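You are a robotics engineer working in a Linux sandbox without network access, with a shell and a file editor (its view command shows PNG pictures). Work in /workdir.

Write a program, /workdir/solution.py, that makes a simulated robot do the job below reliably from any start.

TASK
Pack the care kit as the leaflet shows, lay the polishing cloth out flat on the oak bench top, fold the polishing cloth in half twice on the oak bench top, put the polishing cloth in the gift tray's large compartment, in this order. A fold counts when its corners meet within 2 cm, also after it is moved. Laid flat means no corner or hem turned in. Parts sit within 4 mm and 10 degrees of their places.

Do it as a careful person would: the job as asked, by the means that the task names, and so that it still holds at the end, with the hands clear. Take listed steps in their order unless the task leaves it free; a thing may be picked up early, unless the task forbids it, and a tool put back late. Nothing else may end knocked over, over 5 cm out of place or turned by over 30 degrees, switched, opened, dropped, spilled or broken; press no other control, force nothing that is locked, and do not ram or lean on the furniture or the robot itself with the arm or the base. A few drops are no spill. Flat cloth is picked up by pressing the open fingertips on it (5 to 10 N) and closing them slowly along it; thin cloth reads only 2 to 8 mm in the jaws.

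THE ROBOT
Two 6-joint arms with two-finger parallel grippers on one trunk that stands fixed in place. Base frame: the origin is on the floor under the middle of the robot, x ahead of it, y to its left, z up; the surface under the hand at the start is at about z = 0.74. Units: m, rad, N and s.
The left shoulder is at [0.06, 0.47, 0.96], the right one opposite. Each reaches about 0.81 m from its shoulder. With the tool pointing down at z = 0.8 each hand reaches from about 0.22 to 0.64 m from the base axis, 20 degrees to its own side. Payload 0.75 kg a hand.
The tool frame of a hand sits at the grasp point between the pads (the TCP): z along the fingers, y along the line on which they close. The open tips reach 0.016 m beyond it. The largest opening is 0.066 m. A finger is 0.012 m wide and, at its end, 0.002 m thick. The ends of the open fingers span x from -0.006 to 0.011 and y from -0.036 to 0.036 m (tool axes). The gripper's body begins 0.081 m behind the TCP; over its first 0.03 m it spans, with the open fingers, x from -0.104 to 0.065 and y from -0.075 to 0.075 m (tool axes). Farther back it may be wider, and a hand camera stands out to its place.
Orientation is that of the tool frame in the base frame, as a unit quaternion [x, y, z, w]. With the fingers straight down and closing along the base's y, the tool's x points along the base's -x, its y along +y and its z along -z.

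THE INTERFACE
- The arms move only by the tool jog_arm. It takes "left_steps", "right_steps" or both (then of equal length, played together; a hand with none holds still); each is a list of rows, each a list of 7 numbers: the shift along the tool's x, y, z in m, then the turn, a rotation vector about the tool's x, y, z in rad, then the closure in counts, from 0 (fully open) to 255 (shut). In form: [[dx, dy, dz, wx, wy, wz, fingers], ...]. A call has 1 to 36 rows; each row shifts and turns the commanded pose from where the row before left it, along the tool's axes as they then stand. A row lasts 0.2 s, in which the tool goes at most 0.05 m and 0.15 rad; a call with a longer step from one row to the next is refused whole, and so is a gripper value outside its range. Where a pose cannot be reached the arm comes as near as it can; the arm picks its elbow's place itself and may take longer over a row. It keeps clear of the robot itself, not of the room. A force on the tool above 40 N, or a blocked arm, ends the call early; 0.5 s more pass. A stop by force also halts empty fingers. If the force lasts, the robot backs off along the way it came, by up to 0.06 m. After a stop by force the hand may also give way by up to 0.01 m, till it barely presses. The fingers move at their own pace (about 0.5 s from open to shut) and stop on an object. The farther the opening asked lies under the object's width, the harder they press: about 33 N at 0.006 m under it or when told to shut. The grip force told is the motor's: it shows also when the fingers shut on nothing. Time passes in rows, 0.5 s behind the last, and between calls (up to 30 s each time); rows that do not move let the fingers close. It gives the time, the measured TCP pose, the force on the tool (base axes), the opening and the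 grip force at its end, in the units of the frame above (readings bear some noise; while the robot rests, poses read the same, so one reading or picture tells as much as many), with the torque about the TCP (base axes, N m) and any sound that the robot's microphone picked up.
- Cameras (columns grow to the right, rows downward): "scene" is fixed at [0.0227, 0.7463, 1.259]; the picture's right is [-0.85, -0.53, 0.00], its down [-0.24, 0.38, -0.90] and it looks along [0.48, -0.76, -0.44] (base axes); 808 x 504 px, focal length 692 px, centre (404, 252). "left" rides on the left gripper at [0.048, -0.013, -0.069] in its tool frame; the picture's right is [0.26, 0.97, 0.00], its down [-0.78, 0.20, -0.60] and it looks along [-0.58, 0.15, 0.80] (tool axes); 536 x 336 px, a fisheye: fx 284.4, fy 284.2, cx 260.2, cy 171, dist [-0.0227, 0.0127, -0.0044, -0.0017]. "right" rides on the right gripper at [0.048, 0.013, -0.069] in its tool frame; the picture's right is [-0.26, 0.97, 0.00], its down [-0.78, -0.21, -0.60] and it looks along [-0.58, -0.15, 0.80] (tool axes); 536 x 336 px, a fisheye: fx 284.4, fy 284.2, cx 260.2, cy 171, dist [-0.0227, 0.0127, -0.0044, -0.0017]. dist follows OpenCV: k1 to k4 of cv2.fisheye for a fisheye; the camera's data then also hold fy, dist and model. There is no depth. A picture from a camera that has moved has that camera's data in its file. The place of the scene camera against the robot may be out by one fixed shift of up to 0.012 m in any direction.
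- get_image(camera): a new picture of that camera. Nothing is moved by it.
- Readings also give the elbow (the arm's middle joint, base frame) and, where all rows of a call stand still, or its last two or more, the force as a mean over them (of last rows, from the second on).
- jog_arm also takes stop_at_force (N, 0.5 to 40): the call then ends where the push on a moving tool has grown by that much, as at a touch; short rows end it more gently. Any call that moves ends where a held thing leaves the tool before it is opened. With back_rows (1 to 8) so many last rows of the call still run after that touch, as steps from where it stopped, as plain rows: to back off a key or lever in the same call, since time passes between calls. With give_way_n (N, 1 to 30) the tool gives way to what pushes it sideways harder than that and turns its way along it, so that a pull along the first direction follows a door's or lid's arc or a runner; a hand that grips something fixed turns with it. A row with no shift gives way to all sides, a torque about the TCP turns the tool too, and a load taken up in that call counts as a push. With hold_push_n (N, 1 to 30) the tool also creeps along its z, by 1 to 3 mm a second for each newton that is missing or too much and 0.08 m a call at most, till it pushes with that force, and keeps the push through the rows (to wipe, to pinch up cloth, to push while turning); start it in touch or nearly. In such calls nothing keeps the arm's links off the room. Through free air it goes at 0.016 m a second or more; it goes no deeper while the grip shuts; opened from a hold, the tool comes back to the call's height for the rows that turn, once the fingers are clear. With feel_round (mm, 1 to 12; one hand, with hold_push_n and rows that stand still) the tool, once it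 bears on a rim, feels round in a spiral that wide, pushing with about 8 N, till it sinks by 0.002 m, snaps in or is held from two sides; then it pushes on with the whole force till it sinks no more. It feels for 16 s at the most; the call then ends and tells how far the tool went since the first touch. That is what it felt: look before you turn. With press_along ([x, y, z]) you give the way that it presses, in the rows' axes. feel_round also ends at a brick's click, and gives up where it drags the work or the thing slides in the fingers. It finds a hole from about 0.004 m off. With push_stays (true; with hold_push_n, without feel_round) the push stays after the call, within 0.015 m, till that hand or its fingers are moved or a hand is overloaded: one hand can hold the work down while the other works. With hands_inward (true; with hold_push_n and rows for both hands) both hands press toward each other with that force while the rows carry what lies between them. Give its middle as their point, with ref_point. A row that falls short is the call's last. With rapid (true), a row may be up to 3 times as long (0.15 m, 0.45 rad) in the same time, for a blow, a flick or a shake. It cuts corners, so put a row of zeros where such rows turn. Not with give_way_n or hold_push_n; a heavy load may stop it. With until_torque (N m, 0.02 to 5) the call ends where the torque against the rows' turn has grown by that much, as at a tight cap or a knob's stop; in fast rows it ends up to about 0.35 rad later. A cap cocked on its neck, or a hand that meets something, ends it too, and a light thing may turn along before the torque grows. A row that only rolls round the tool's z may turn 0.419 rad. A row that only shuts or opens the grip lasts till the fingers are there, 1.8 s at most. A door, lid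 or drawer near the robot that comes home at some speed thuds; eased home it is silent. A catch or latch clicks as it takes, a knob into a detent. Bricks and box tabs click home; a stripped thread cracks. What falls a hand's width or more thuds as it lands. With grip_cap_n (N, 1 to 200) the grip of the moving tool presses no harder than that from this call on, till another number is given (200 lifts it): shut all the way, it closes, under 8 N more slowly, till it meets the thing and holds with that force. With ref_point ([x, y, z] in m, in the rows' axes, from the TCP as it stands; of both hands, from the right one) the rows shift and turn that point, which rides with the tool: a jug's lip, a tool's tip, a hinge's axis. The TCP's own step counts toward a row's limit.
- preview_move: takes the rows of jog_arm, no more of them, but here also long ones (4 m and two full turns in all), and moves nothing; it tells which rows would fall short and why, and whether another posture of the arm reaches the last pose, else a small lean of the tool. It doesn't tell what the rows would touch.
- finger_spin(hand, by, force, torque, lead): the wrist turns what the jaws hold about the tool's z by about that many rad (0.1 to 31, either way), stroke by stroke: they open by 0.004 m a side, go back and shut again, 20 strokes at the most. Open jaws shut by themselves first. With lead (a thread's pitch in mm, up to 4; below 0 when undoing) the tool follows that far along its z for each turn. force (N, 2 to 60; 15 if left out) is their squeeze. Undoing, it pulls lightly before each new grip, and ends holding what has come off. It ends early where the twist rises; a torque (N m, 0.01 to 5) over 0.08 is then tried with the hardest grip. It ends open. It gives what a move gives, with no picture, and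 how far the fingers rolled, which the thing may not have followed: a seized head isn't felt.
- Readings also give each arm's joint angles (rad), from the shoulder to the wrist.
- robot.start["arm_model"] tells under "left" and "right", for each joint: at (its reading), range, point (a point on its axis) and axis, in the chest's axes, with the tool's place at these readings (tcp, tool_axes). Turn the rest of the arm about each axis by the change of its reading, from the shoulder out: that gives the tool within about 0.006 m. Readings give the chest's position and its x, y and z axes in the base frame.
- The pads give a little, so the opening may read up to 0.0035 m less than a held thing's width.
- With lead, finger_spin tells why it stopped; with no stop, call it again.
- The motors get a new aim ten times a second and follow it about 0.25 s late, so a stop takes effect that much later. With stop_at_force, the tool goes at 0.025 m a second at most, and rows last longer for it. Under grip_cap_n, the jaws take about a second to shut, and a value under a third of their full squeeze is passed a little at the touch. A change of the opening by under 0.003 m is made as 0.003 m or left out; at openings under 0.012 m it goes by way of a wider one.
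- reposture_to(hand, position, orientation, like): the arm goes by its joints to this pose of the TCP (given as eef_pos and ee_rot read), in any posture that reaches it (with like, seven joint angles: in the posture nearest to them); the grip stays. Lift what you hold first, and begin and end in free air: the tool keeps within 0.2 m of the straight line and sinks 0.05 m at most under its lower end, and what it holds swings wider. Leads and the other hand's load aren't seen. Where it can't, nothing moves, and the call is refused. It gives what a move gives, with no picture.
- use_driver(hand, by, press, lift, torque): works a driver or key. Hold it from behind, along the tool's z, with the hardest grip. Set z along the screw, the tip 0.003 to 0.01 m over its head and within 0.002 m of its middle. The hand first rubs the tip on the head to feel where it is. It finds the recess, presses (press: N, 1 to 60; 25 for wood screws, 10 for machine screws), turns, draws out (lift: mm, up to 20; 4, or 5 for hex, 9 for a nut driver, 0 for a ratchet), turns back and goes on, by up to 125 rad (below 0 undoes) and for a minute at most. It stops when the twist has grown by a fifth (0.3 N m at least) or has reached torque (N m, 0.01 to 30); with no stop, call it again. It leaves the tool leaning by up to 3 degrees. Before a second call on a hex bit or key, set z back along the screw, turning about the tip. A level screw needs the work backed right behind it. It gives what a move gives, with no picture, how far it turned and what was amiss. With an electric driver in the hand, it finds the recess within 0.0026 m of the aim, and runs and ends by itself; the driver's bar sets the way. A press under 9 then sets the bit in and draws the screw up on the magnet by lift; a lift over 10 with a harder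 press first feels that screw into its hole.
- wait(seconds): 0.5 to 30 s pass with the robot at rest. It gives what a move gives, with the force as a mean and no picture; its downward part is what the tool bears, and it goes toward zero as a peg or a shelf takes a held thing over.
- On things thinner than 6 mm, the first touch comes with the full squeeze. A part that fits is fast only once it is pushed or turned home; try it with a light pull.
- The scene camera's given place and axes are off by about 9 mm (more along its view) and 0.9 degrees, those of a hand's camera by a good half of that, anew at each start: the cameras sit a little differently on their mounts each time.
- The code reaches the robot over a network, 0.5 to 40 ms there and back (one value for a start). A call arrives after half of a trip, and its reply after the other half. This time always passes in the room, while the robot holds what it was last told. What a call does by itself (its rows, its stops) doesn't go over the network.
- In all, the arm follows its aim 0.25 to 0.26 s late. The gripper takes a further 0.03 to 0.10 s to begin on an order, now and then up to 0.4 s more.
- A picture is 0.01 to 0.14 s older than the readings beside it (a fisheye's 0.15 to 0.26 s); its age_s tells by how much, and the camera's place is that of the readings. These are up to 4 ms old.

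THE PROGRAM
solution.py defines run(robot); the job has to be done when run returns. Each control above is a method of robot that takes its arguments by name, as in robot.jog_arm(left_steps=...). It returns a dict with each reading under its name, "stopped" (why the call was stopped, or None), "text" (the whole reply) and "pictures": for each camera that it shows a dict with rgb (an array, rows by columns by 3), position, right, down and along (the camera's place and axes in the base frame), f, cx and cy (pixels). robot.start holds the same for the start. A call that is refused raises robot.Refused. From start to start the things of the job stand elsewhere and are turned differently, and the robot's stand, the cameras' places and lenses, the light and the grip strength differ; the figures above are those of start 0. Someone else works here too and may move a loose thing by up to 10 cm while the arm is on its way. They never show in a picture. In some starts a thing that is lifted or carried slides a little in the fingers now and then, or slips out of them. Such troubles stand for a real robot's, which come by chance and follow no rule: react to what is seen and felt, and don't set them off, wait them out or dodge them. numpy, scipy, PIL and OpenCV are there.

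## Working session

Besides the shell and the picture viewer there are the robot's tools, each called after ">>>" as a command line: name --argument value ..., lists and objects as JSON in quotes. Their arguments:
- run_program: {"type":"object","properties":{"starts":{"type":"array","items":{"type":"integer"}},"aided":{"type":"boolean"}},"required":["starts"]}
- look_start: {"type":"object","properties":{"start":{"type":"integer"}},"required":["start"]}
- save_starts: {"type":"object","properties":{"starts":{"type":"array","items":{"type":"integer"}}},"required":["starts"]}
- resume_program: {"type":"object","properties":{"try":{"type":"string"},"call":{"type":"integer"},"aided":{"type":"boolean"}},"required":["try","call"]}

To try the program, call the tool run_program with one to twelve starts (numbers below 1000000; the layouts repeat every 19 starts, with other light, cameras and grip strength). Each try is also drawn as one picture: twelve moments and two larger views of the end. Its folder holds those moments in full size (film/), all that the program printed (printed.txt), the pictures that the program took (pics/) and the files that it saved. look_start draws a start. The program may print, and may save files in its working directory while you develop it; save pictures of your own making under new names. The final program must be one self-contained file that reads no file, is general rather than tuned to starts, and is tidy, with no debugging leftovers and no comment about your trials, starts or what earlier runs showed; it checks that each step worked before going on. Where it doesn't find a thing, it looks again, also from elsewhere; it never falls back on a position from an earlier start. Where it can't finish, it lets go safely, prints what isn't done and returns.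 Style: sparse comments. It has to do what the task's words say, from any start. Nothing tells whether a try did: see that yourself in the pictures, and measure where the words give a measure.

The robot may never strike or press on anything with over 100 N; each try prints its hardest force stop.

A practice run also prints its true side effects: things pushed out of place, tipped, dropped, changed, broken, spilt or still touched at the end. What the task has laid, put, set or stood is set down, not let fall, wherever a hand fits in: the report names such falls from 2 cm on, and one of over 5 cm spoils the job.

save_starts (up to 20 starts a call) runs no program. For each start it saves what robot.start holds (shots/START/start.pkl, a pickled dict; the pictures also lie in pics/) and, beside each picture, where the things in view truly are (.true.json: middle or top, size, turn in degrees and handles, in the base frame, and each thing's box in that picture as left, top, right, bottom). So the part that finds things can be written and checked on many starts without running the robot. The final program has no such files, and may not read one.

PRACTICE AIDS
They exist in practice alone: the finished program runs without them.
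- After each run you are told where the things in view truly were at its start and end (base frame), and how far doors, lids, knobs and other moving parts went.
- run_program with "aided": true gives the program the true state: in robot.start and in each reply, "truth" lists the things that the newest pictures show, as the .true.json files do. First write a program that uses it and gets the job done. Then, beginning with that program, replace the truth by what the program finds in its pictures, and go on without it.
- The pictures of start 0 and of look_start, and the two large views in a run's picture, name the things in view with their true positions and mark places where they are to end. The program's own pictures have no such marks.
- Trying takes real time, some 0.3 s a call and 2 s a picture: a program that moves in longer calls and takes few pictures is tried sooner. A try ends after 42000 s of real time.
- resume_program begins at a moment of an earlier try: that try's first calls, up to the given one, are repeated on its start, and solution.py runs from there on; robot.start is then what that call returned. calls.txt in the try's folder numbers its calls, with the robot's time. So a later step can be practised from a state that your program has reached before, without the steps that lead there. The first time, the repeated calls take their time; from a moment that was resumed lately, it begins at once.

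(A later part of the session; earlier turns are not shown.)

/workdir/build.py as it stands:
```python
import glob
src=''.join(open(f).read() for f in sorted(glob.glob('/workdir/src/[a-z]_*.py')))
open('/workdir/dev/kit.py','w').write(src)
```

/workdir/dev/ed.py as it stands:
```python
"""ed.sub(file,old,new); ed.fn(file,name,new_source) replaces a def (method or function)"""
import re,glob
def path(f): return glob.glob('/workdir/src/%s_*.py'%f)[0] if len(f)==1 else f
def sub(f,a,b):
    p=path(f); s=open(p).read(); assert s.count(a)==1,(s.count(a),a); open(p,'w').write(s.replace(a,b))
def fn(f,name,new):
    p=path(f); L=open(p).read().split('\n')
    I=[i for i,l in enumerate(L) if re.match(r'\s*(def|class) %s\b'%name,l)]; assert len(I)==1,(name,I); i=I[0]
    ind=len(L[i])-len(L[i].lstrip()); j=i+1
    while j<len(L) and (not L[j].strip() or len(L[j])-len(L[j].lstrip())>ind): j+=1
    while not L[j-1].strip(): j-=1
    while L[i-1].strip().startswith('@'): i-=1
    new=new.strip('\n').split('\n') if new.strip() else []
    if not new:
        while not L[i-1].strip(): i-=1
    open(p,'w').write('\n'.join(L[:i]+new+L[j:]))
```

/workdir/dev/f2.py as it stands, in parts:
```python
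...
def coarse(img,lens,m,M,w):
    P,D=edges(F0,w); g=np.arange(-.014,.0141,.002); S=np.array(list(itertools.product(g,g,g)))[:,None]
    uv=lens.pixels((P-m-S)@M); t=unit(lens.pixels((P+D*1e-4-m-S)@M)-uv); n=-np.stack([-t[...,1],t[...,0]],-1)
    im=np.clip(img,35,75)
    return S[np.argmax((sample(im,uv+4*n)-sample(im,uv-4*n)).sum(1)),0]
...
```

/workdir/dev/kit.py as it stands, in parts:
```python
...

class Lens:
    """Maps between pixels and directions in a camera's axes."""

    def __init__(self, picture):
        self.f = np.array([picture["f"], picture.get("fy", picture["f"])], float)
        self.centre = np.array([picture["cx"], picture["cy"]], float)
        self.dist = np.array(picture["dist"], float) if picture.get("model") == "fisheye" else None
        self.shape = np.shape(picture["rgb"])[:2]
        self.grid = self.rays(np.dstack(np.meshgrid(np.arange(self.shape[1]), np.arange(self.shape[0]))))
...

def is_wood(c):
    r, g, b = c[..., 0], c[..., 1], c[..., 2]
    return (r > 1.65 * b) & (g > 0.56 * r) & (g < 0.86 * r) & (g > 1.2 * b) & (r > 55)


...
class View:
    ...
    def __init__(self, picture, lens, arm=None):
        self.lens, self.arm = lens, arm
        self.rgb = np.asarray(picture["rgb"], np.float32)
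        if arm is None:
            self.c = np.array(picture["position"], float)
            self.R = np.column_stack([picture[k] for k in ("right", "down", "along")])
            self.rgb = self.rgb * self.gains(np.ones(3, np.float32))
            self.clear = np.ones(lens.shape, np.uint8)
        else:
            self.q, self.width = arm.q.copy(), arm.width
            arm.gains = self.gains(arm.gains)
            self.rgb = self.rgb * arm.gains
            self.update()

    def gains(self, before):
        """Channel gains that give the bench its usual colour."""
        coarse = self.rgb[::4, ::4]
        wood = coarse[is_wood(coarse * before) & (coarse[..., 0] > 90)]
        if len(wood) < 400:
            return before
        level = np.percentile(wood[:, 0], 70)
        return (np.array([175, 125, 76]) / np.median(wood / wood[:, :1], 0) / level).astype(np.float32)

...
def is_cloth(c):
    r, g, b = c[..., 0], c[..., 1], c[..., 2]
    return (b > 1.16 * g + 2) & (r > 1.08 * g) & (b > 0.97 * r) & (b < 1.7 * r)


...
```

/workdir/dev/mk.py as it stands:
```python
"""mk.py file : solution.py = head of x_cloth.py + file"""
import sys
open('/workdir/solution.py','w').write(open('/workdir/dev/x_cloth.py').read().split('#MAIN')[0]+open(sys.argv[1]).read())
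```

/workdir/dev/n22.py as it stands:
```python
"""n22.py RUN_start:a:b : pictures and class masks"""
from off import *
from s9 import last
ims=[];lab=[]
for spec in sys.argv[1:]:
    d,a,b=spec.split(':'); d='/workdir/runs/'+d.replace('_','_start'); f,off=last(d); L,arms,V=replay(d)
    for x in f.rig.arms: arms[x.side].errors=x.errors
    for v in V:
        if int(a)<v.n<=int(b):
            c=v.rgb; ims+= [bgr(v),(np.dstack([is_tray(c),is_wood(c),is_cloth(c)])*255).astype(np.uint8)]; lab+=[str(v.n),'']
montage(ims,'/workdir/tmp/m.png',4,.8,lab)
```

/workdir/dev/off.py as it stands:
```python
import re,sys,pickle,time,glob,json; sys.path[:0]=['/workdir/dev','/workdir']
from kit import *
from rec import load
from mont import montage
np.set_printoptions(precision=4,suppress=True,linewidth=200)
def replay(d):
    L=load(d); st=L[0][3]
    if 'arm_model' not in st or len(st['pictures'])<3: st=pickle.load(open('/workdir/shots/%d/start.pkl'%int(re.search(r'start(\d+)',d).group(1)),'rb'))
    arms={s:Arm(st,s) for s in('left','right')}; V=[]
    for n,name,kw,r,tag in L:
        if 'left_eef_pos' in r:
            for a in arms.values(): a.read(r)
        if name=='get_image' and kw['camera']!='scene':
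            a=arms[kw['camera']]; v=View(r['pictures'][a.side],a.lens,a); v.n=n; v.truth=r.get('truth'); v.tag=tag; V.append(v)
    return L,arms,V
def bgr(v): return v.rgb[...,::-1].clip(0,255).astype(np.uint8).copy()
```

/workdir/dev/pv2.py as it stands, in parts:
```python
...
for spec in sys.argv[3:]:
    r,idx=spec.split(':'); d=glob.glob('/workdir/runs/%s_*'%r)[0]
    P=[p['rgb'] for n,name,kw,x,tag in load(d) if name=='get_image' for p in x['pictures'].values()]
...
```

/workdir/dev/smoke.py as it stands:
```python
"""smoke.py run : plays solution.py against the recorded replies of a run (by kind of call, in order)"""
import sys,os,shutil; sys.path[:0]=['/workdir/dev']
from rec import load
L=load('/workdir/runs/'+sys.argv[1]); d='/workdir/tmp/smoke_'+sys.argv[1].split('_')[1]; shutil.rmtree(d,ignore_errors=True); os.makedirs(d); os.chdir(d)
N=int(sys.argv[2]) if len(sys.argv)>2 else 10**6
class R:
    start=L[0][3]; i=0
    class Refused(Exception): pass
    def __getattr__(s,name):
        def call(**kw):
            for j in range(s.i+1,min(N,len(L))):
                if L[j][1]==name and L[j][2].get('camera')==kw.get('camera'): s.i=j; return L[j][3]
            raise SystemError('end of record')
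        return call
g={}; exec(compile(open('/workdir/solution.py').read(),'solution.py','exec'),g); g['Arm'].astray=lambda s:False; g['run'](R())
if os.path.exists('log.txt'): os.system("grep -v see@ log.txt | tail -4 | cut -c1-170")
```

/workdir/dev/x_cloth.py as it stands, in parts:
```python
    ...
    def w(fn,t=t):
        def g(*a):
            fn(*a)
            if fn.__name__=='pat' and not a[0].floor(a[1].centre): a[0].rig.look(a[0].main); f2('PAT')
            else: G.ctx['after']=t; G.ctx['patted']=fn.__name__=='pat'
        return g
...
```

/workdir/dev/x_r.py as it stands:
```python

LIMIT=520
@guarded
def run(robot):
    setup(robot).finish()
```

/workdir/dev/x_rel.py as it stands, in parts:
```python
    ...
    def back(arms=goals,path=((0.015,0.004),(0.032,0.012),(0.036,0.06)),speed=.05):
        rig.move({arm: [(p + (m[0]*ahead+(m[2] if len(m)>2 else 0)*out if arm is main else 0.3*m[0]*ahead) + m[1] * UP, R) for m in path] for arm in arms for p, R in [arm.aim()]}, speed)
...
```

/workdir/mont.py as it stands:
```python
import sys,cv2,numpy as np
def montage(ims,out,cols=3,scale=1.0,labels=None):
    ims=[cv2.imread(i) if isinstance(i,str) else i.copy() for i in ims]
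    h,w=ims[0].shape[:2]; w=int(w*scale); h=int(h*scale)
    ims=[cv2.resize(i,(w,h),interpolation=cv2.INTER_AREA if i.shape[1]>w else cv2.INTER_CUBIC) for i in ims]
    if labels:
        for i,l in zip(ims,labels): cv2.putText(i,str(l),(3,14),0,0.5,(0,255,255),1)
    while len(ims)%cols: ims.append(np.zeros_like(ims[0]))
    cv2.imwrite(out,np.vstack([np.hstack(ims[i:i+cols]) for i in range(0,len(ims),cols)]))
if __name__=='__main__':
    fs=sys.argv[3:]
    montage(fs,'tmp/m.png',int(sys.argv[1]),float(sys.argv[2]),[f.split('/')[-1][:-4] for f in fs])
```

View /workdir/tmp/m.png

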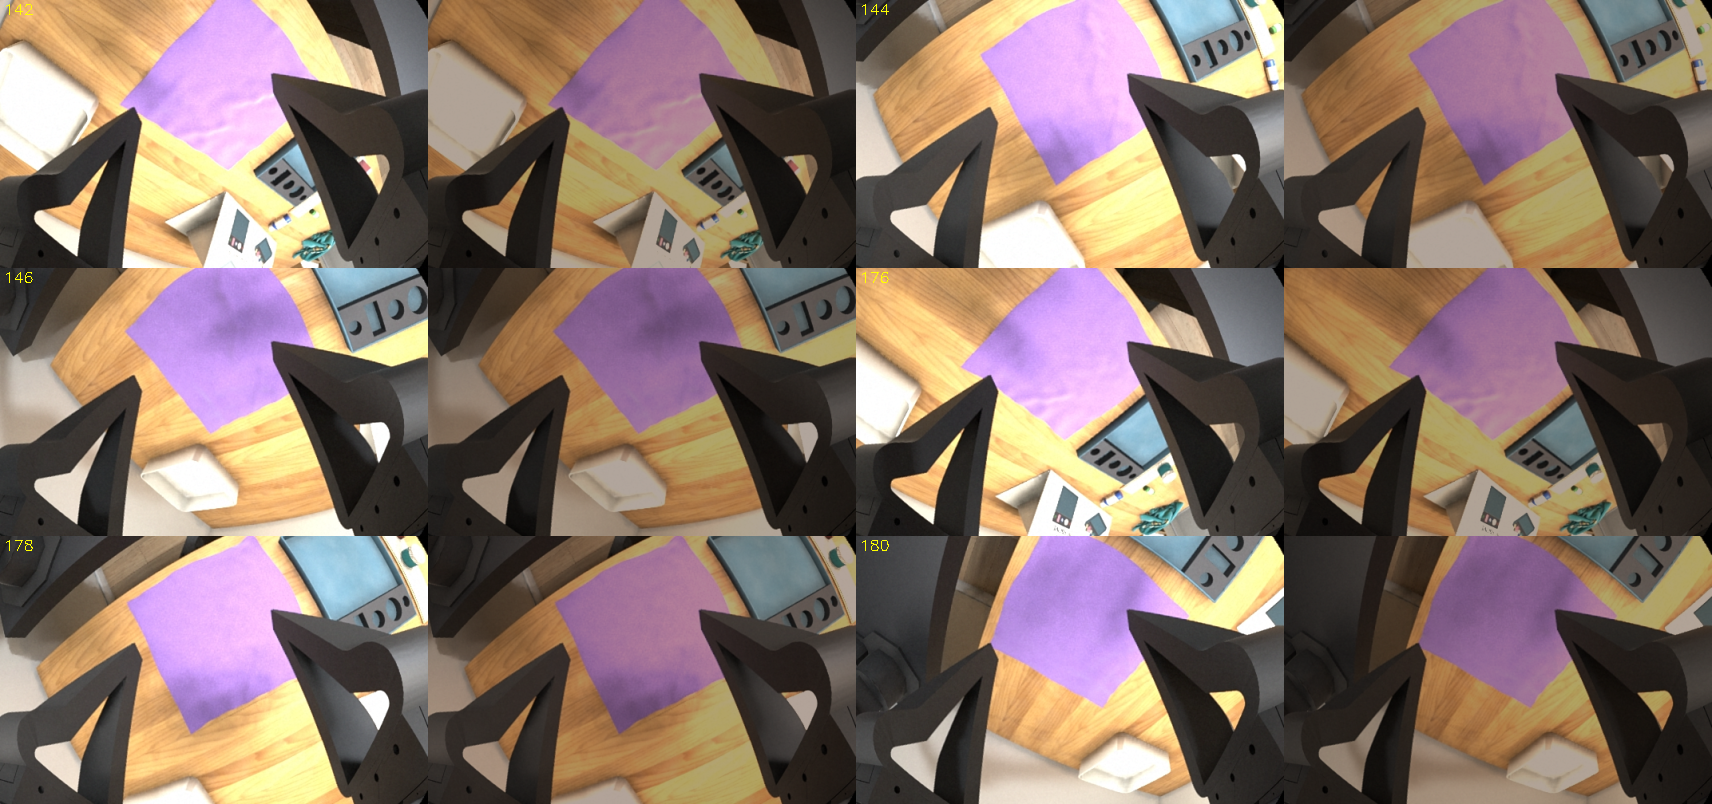

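```bash
cd /workdir/dev; cat > n31.py <<'EOF'
"""cloth colour and clipping in logged runs"""
from off import *
from multiprocessing import Pool
def one(d):
    try: L,arms,V=replay(d)
    except Exception as e: return None
    raw={n:r['pictures'][kw['camera']]['rgb'] for n,name,kw,r,tag in L if name=='get_image' and kw['camera']!='scene'}
    out=d.split('/')[-1]
    for s in ('left','right'):
        C=[];G=[];K=[];W=[]
        for v in [v for v in V if v.arm.side==s][::3]:
            R=np.asarray(raw[v.n],np.float32); m=is_cloth(R)&(v.clear>0)
            G.append(v.rgb.mean((0,1))/R.mean((0,1))); w=is_wood(v.rgb); W.append((R[w][:,0]>246).mean() if w.any() else 0)
            if m.sum()>3000: C.append(np.median(v.rgb[m],0)); K.append((R[m][:,2]>246).mean())
        if C:
            c=np.median(C,0); out+=' | g %.2f cloth %.2f %.2f clip %.2f wood %.2f'%(np.median(G,0)[0],c[0]/c[1],c[2]/c[1],np.mean(K),np.mean(W))
    return out
ds=sorted(sum((glob.glob('/workdir/runs/%s_*'%r) for r in sys.argv[1:]),[]))
with Pool(4) as p:
    for o in p.map(one,ds):
        if o: print(o)
EOF
nproc; python3 n31.py 187 174
```

```text
2
174_start1004 | g 0.78 cloth 1.36 1.46 clip 0.00 wood 0.12 | g 0.92 cloth 1.44 1.57 clip 0.00 wood 0.00
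174_start1010 | g 0.99 cloth 1.38 1.55 clip 0.00 wood 0.00 | g 0.96 cloth 1.40 1.59 clip 0.00 wood 0.00
174_start142 | g 0.98 cloth 1.38 1.62 clip 0.00 wood 0.00 | g 1.12 cloth 1.43 1.60 clip 0.00 wood 0.00
174_start143 | g 1.05 cloth 1.38 1.51 clip 0.00 wood 0.00 | g 1.04 cloth 1.40 1.66 clip 0.00 wood 0.00
174_start144 | g 0.86 cloth 1.40 1.55 clip 0.00 wood 0.00 | g 1.01 cloth 1.41 1.62 clip 0.00 wood 0.00
174_start145 | g 1.13 cloth 1.40 1.60 clip 0.00 wood 0.00 | g 0.96 cloth 1.41 1.65 clip 0.00 wood 0.00
174_start146 | g 1.11 cloth 1.37 1.48 clip 0.00 wood 0.00 | g 1.07 cloth 1.41 1.59 clip 0.00 wood 0.00
174_start147 | g 0.84 cloth 1.41 1.50 clip 0.00 wood 0.01 | g 0.89 cloth 1.41 1.55 clip 0.00 wood 0.00
174_start148 | g 1.03 cloth 1.40 1.57 clip 0.00 wood 0.00 | g 1.17 cloth 1.37 1.59 clip 0.00 wood 0.00
174_start149 | g 0.90 cloth 1.38 1.53 clip 0.00 wood 0.00 | g 0.99 cloth 1.41 1.59 clip 0.00 wood 0.00
174_start150 | g 1.00 cloth 1.36 1.56 clip 0.00 wood 0.00 | g 1.02 cloth 1.41 1.57 clip 0.00 wood 0.00
174_start151 | g 0.81 cloth 1.40 1.47 clip 0.00 wood 0.04 | g 0.85 cloth 1.43 1.57 clip 0.00 wood 0.03
187_start211 | g 1.12 cloth 1.36 1.52 clip 0.00 wood 0.00 | g 1.05 cloth 1.41 1.58 clip 0.00 wood 0.00
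187_start212 | g 1.01 cloth 1.37 1.54 clip 0.00 wood 0.00 | g 1.08 cloth 1.43 1.62 clip 0.00 wood 0.00
187_start213 | g 1.03 cloth 1.33 1.52 clip 0.00 wood 0.00 | g 0.69 cloth 1.40 1.40 clip 0.44 wood 0.43
187_start214 | g 1.15 cloth 1.34 1.56 clip 0.00 wood 0.00 | g 0.85 cloth 1.39 1.53 clip 0.00 wood 0.02
187_start216 | g 1.16 cloth 1.33 1.51 clip 0.00 wood 0.00 | g 1.05 cloth 1.41 1.56 clip 0.00 wood 0.00
187_start217 | g 0.81 cloth 1.37 1.48 clip 0.00 wood 0.07 | g 1.04 cloth 1.40 1.64 clip 0.00 wood 0.00
187_start218 | g 1.12 cloth 1.36 1.54 clip 0.00 wood 0.00 | g 1.08 cloth 1.41 1.58 clip 0.00 wood 0.00
187_start219 | g 0.87 cloth 1.41 1.61 clip 0.00 wood 0.00 | g 0.91 cloth 1.42 1.57 clip 0.00 wood 0.00
187_start220 | g 0.96 cloth 1.39 1.58 clip 0.00 wood 0.00 | g 1.21 cloth 1.43 1.68 clip 0.00 wood 0.00
187_start221 | g 1.03 cloth 1.34 1.41 clip 0.00 wood 0.00 | g 0.99 cloth 1.41 1.61 clip 0.00 wood 0.00
187_start222 | g 0.90 cloth 1.39 1.53 clip 0.00 wood 0.00 | g 1.00 cloth 1.44 1.63 clip 0.00 wood 0.00
187_start223 | g 0.91 cloth 1.41 1.60 clip 0.00 wood 0.00 | g 1.05 cloth 1.40 1.60 clip 0.00 wood 0.00
```

```bash
cd /workdir/dev; python3 - <<'EOF'
from ed import *
sub('b','''def is_wood(c):''','''def unclipped(raw, gains):
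    """Balanced colours, with what glare has cut off the bench's and the cloth's put back."""
    rgb = raw * gains
    cut = (raw.max(-1) > 245) & (raw.min(-1) < 215)
    colours, full = rgb[cut], raw[cut] > 245
    for tint in (WOOD, PURPLE):
        level = (colours / tint).max(-1, keepdims=True)
        alike = (full | (colours > 0.84 * level * tint)).all(-1, keepdims=True) & ~full[:, [np.argmin(tint)]]
        colours = np.where(alike & full, level * tint, colours)
    rgb[cut] = colours
    return rgb


def is_wood(c):''')
sub('b','''class Lens:''','''WOOD, PURPLE = np.array([175, 125, 76]), np.array([139, 100, 155])


class Lens:''')
sub('b','self.rgb = self.rgb * self.gains(np.ones(3, np.float32))','self.rgb = unclipped(self.rgb, self.gains(np.ones(3, np.float32)))')
sub('b','self.rgb = self.rgb * arm.gains','self.rgb = unclipped(self.rgb, arm.gains)')
sub('b','np.array([175, 125, 76]) / np.median','WOOD / np.median')
sub('f','b > 0.97 * r) & (b < 1.7','b > 0.93 * r) & (b < 1.7')
EOF
python3 ../build.py; sed -n 1,40p ../src/a_geom.py; python3 n22.py 187_213:140:146 187_213:174:180
```

```text
"""Pack the care kit, then spread the polishing cloth, fold it twice and put it in the tray."""
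import contextlib
import copy
import functools
import itertools
import math

import cv2
import numpy as np
from scipy import ndimage
from scipy.optimize import least_squares
from scipy.spatial.transform import Rotation

UP = np.array([0.0, 0.0, 1.0])
BENCH_Z = 0.74
OPEN = 0.066
TIP = 0.016


def unit(v):
    v = np.asarray(v, float)
    return v / np.maximum(np.linalg.norm(v, axis=-1, keepdims=True), 1e-12)


def norm(v):
    return float(np.linalg.norm(v))


def wrap(a):
    return (a + math.pi) % (2 * math.pi) - math.pi


def rot(v):
    return cv2.Rodrigues(np.asarray(v, float))[0]


def rotvec(R):
    return Rotation.from_matrix(R).as_rotvec()
```

View /workdir/tmp/m.png

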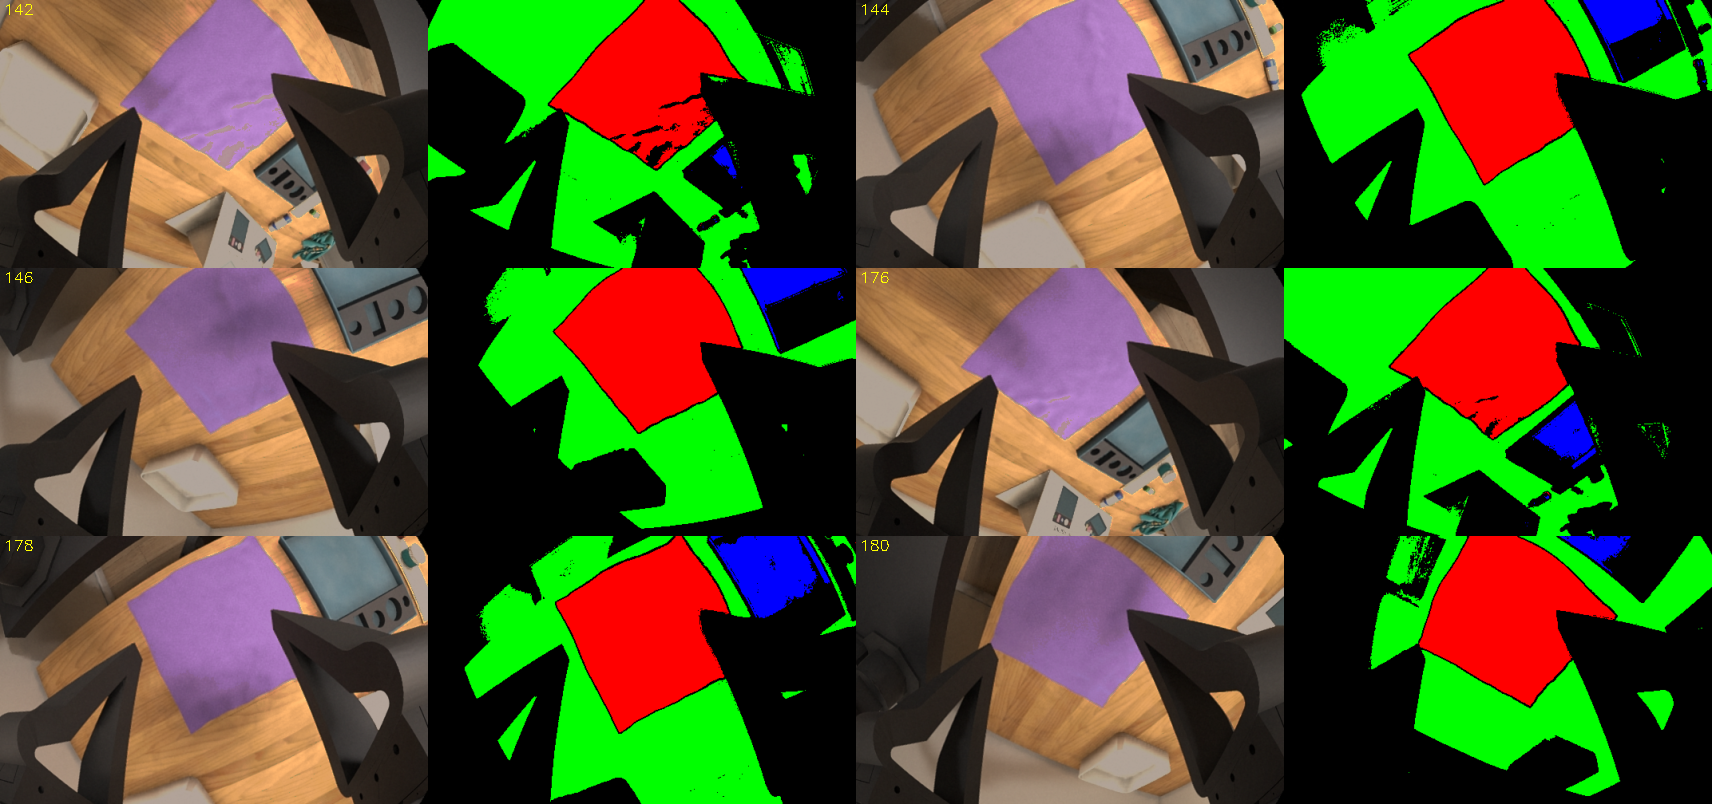

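```bash
cd /workdir/dev; python3 - <<'EOF'
from ed import *
sub('b','''        coarse = self.rgb[::4, ::4]
        wood = coarse[is_wood(coarse * before) & (coarse[..., 0] > 90)]
        if len(wood) < 400:
            return before
        level = np.percentile(wood[:, 0], 70)
        return (WOOD / np.median(wood / wood[:, :1], 0) / level).astype(np.float32)''','''        raw = self.rgb[::4, ::4]
        colours = unclipped(raw, before)
        wood = is_wood(colours) & (raw[..., 0] > 90)
        whole = raw[wood & (raw[..., 0] < 245)]
        if len(whole) < 400:
            return before
        level = np.percentile(colours[wood, 0], 70) / before[0]
        return (WOOD / np.median(whole / whole[:, :1], 0) / level).astype(np.float32)''')
EOF
python3 ../build.py; python3 n22.py 187_213:0:14 187_213:140:146; python3 mk.py x_r.py; python3 smoke.py 116_start4 | tail -3
```

```text
 201  453   recover@201   w18.3/65.9 [[314,25,6],[324,27,11],[326,24,11],[323,22,8]] 0.26
 204  456  finish@0 RAISED SystemError('end of record')
 204  456  EXC SystemError('end of record') [('run', 66), ('finish', 2492), ('see', 8), ('see', 1969), ('views', 1958), ('go', 693), ('follow', 68), ('follow', 602), ('pl
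```

View /workdir/tmp/m.png

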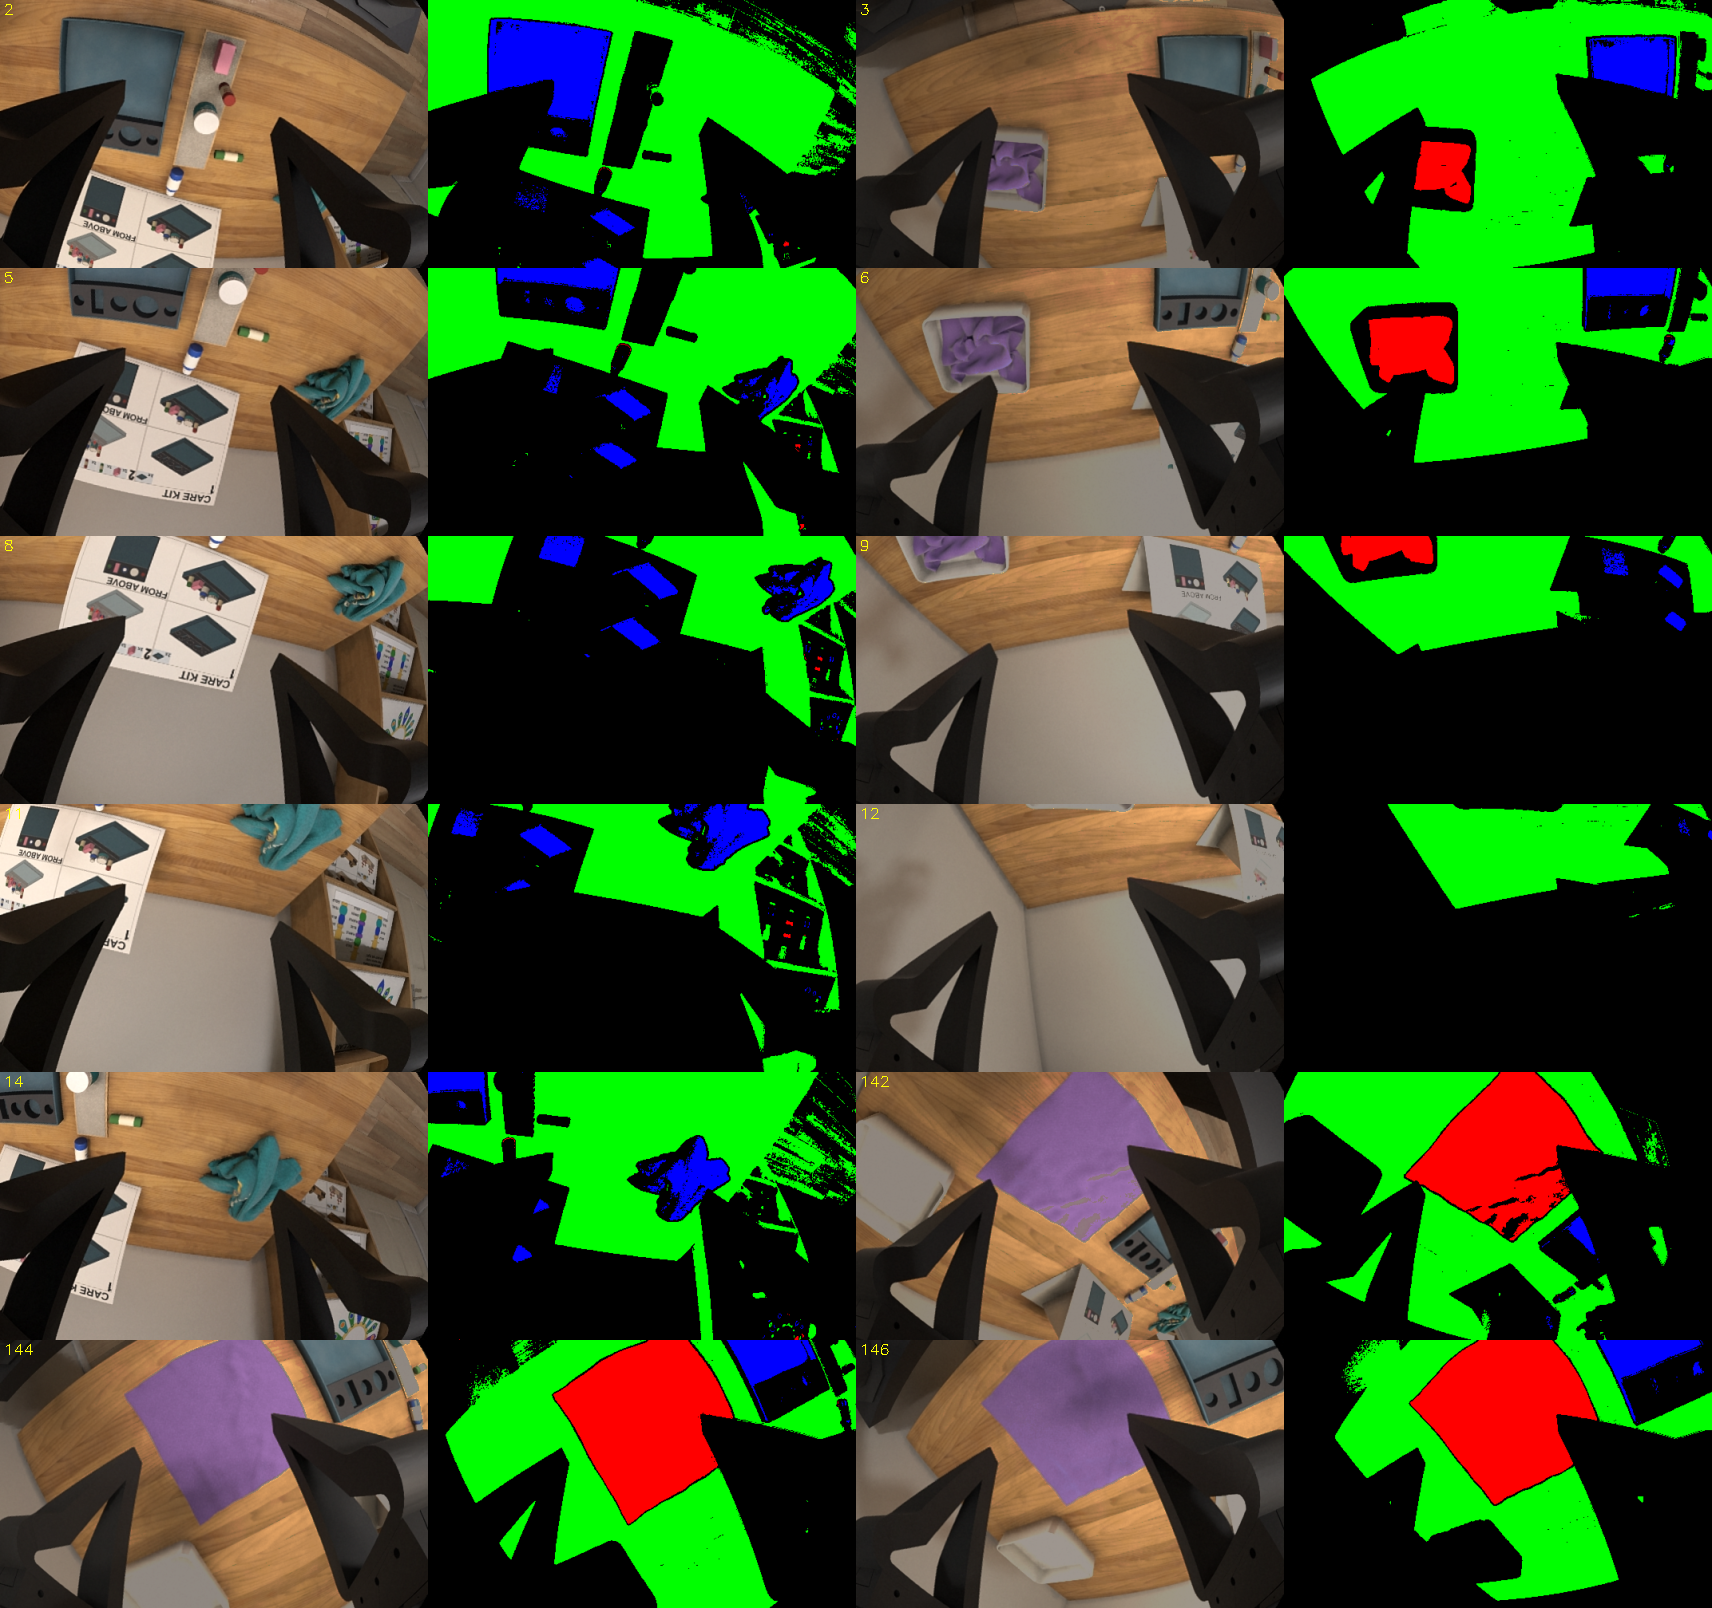

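```bash
cd /workdir/dev; python3 mk.py x_job.py; cat x_job.py
```

```text
LIMIT=1e9
def pst():
    n=G.ctx.get('name'); t=truth(n)
    return '' if not t else 'T%s t%d'%(mm(np.array(t['centre'])+G.off-[0,0,.74]),t['tilt'])
Part.brief=lambda p:'%s t%.1f'%(mm(p.centre-[0,0,.74]),math.degrees(angle(p.R[:,2],UP)))
_adv=Packer.advance
def adv(s,n): G.ctx['name']=n; return _adv(s,n)
Packer.advance=adv
_w=Packer.watch
def watch(s):
    h0=s.held; t0=s.tray.place.copy(); r=_w(s); p=s.held.carried_by(s.arm.pose()); foot=p.centre-p.R[:,2]*p.shape.half[2]*np.sign(p.R[2,2]); se=s.nearest_seat(p)
    log('  miss',((foot-s.tray.pocket(p.name))*1000).round(1),'rot',np.degrees(rotvec(p.R@se.R.T)).round(1),'dheld',((s.held.centre-h0.centre)*1000).round(1),'%.1f'%math.degrees(angle(s.held.R[:,2],h0.R[:,2])),'dtray',((s.tray.place-t0)*1000).round(1)); return r
Packer.watch=watch
_pl=Packer.plan
def plan(s,p):
    g,k=_pl(s,p); log('  plan kind',k,'lean %.0f'%math.degrees(angle(g[0][1][:,2],-UP)),'slant %.0f'%math.degrees(angle(g[2].R[:,2],-UP)),'held',mm(g[2].centre)); return g,k
Packer.plan=plan
_cf=Packer.confirm
def confirm(s,names,views):
    r=_cf(s,names,views); log('  kit' if set(names)<=s.done else 'KIT',*['%s %s %.2f'%(n[:3],mm(s.parts[n].centre-s.nearest_seat(s.parts[n]).centre),s.parts[n].support(views,s.screens(n))[0]) for n in names]); return r
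Packer.confirm=confirm
trace(Packer,'advance locate take enters insert set_down release pack',saving=('advance',),state=pst)
_init=Job.__init__
def init(s,rig):
    _init(s,rig); G.ctx=dict(f=s,job=s,quiet=('board','basket','walls'))
    if truth('gift tray'): G.off=at(s.tray.place[:2]-truth('gift tray')['centre'][:2],0)
Job.__init__=init
_fin=Folder.finish
def fin(s): G.ctx['f']=s; return _fin(s)
Folder.finish=fin
#JOB
@guarded
def run(robot):
    kit.run(begin(robot)); log('END')
```

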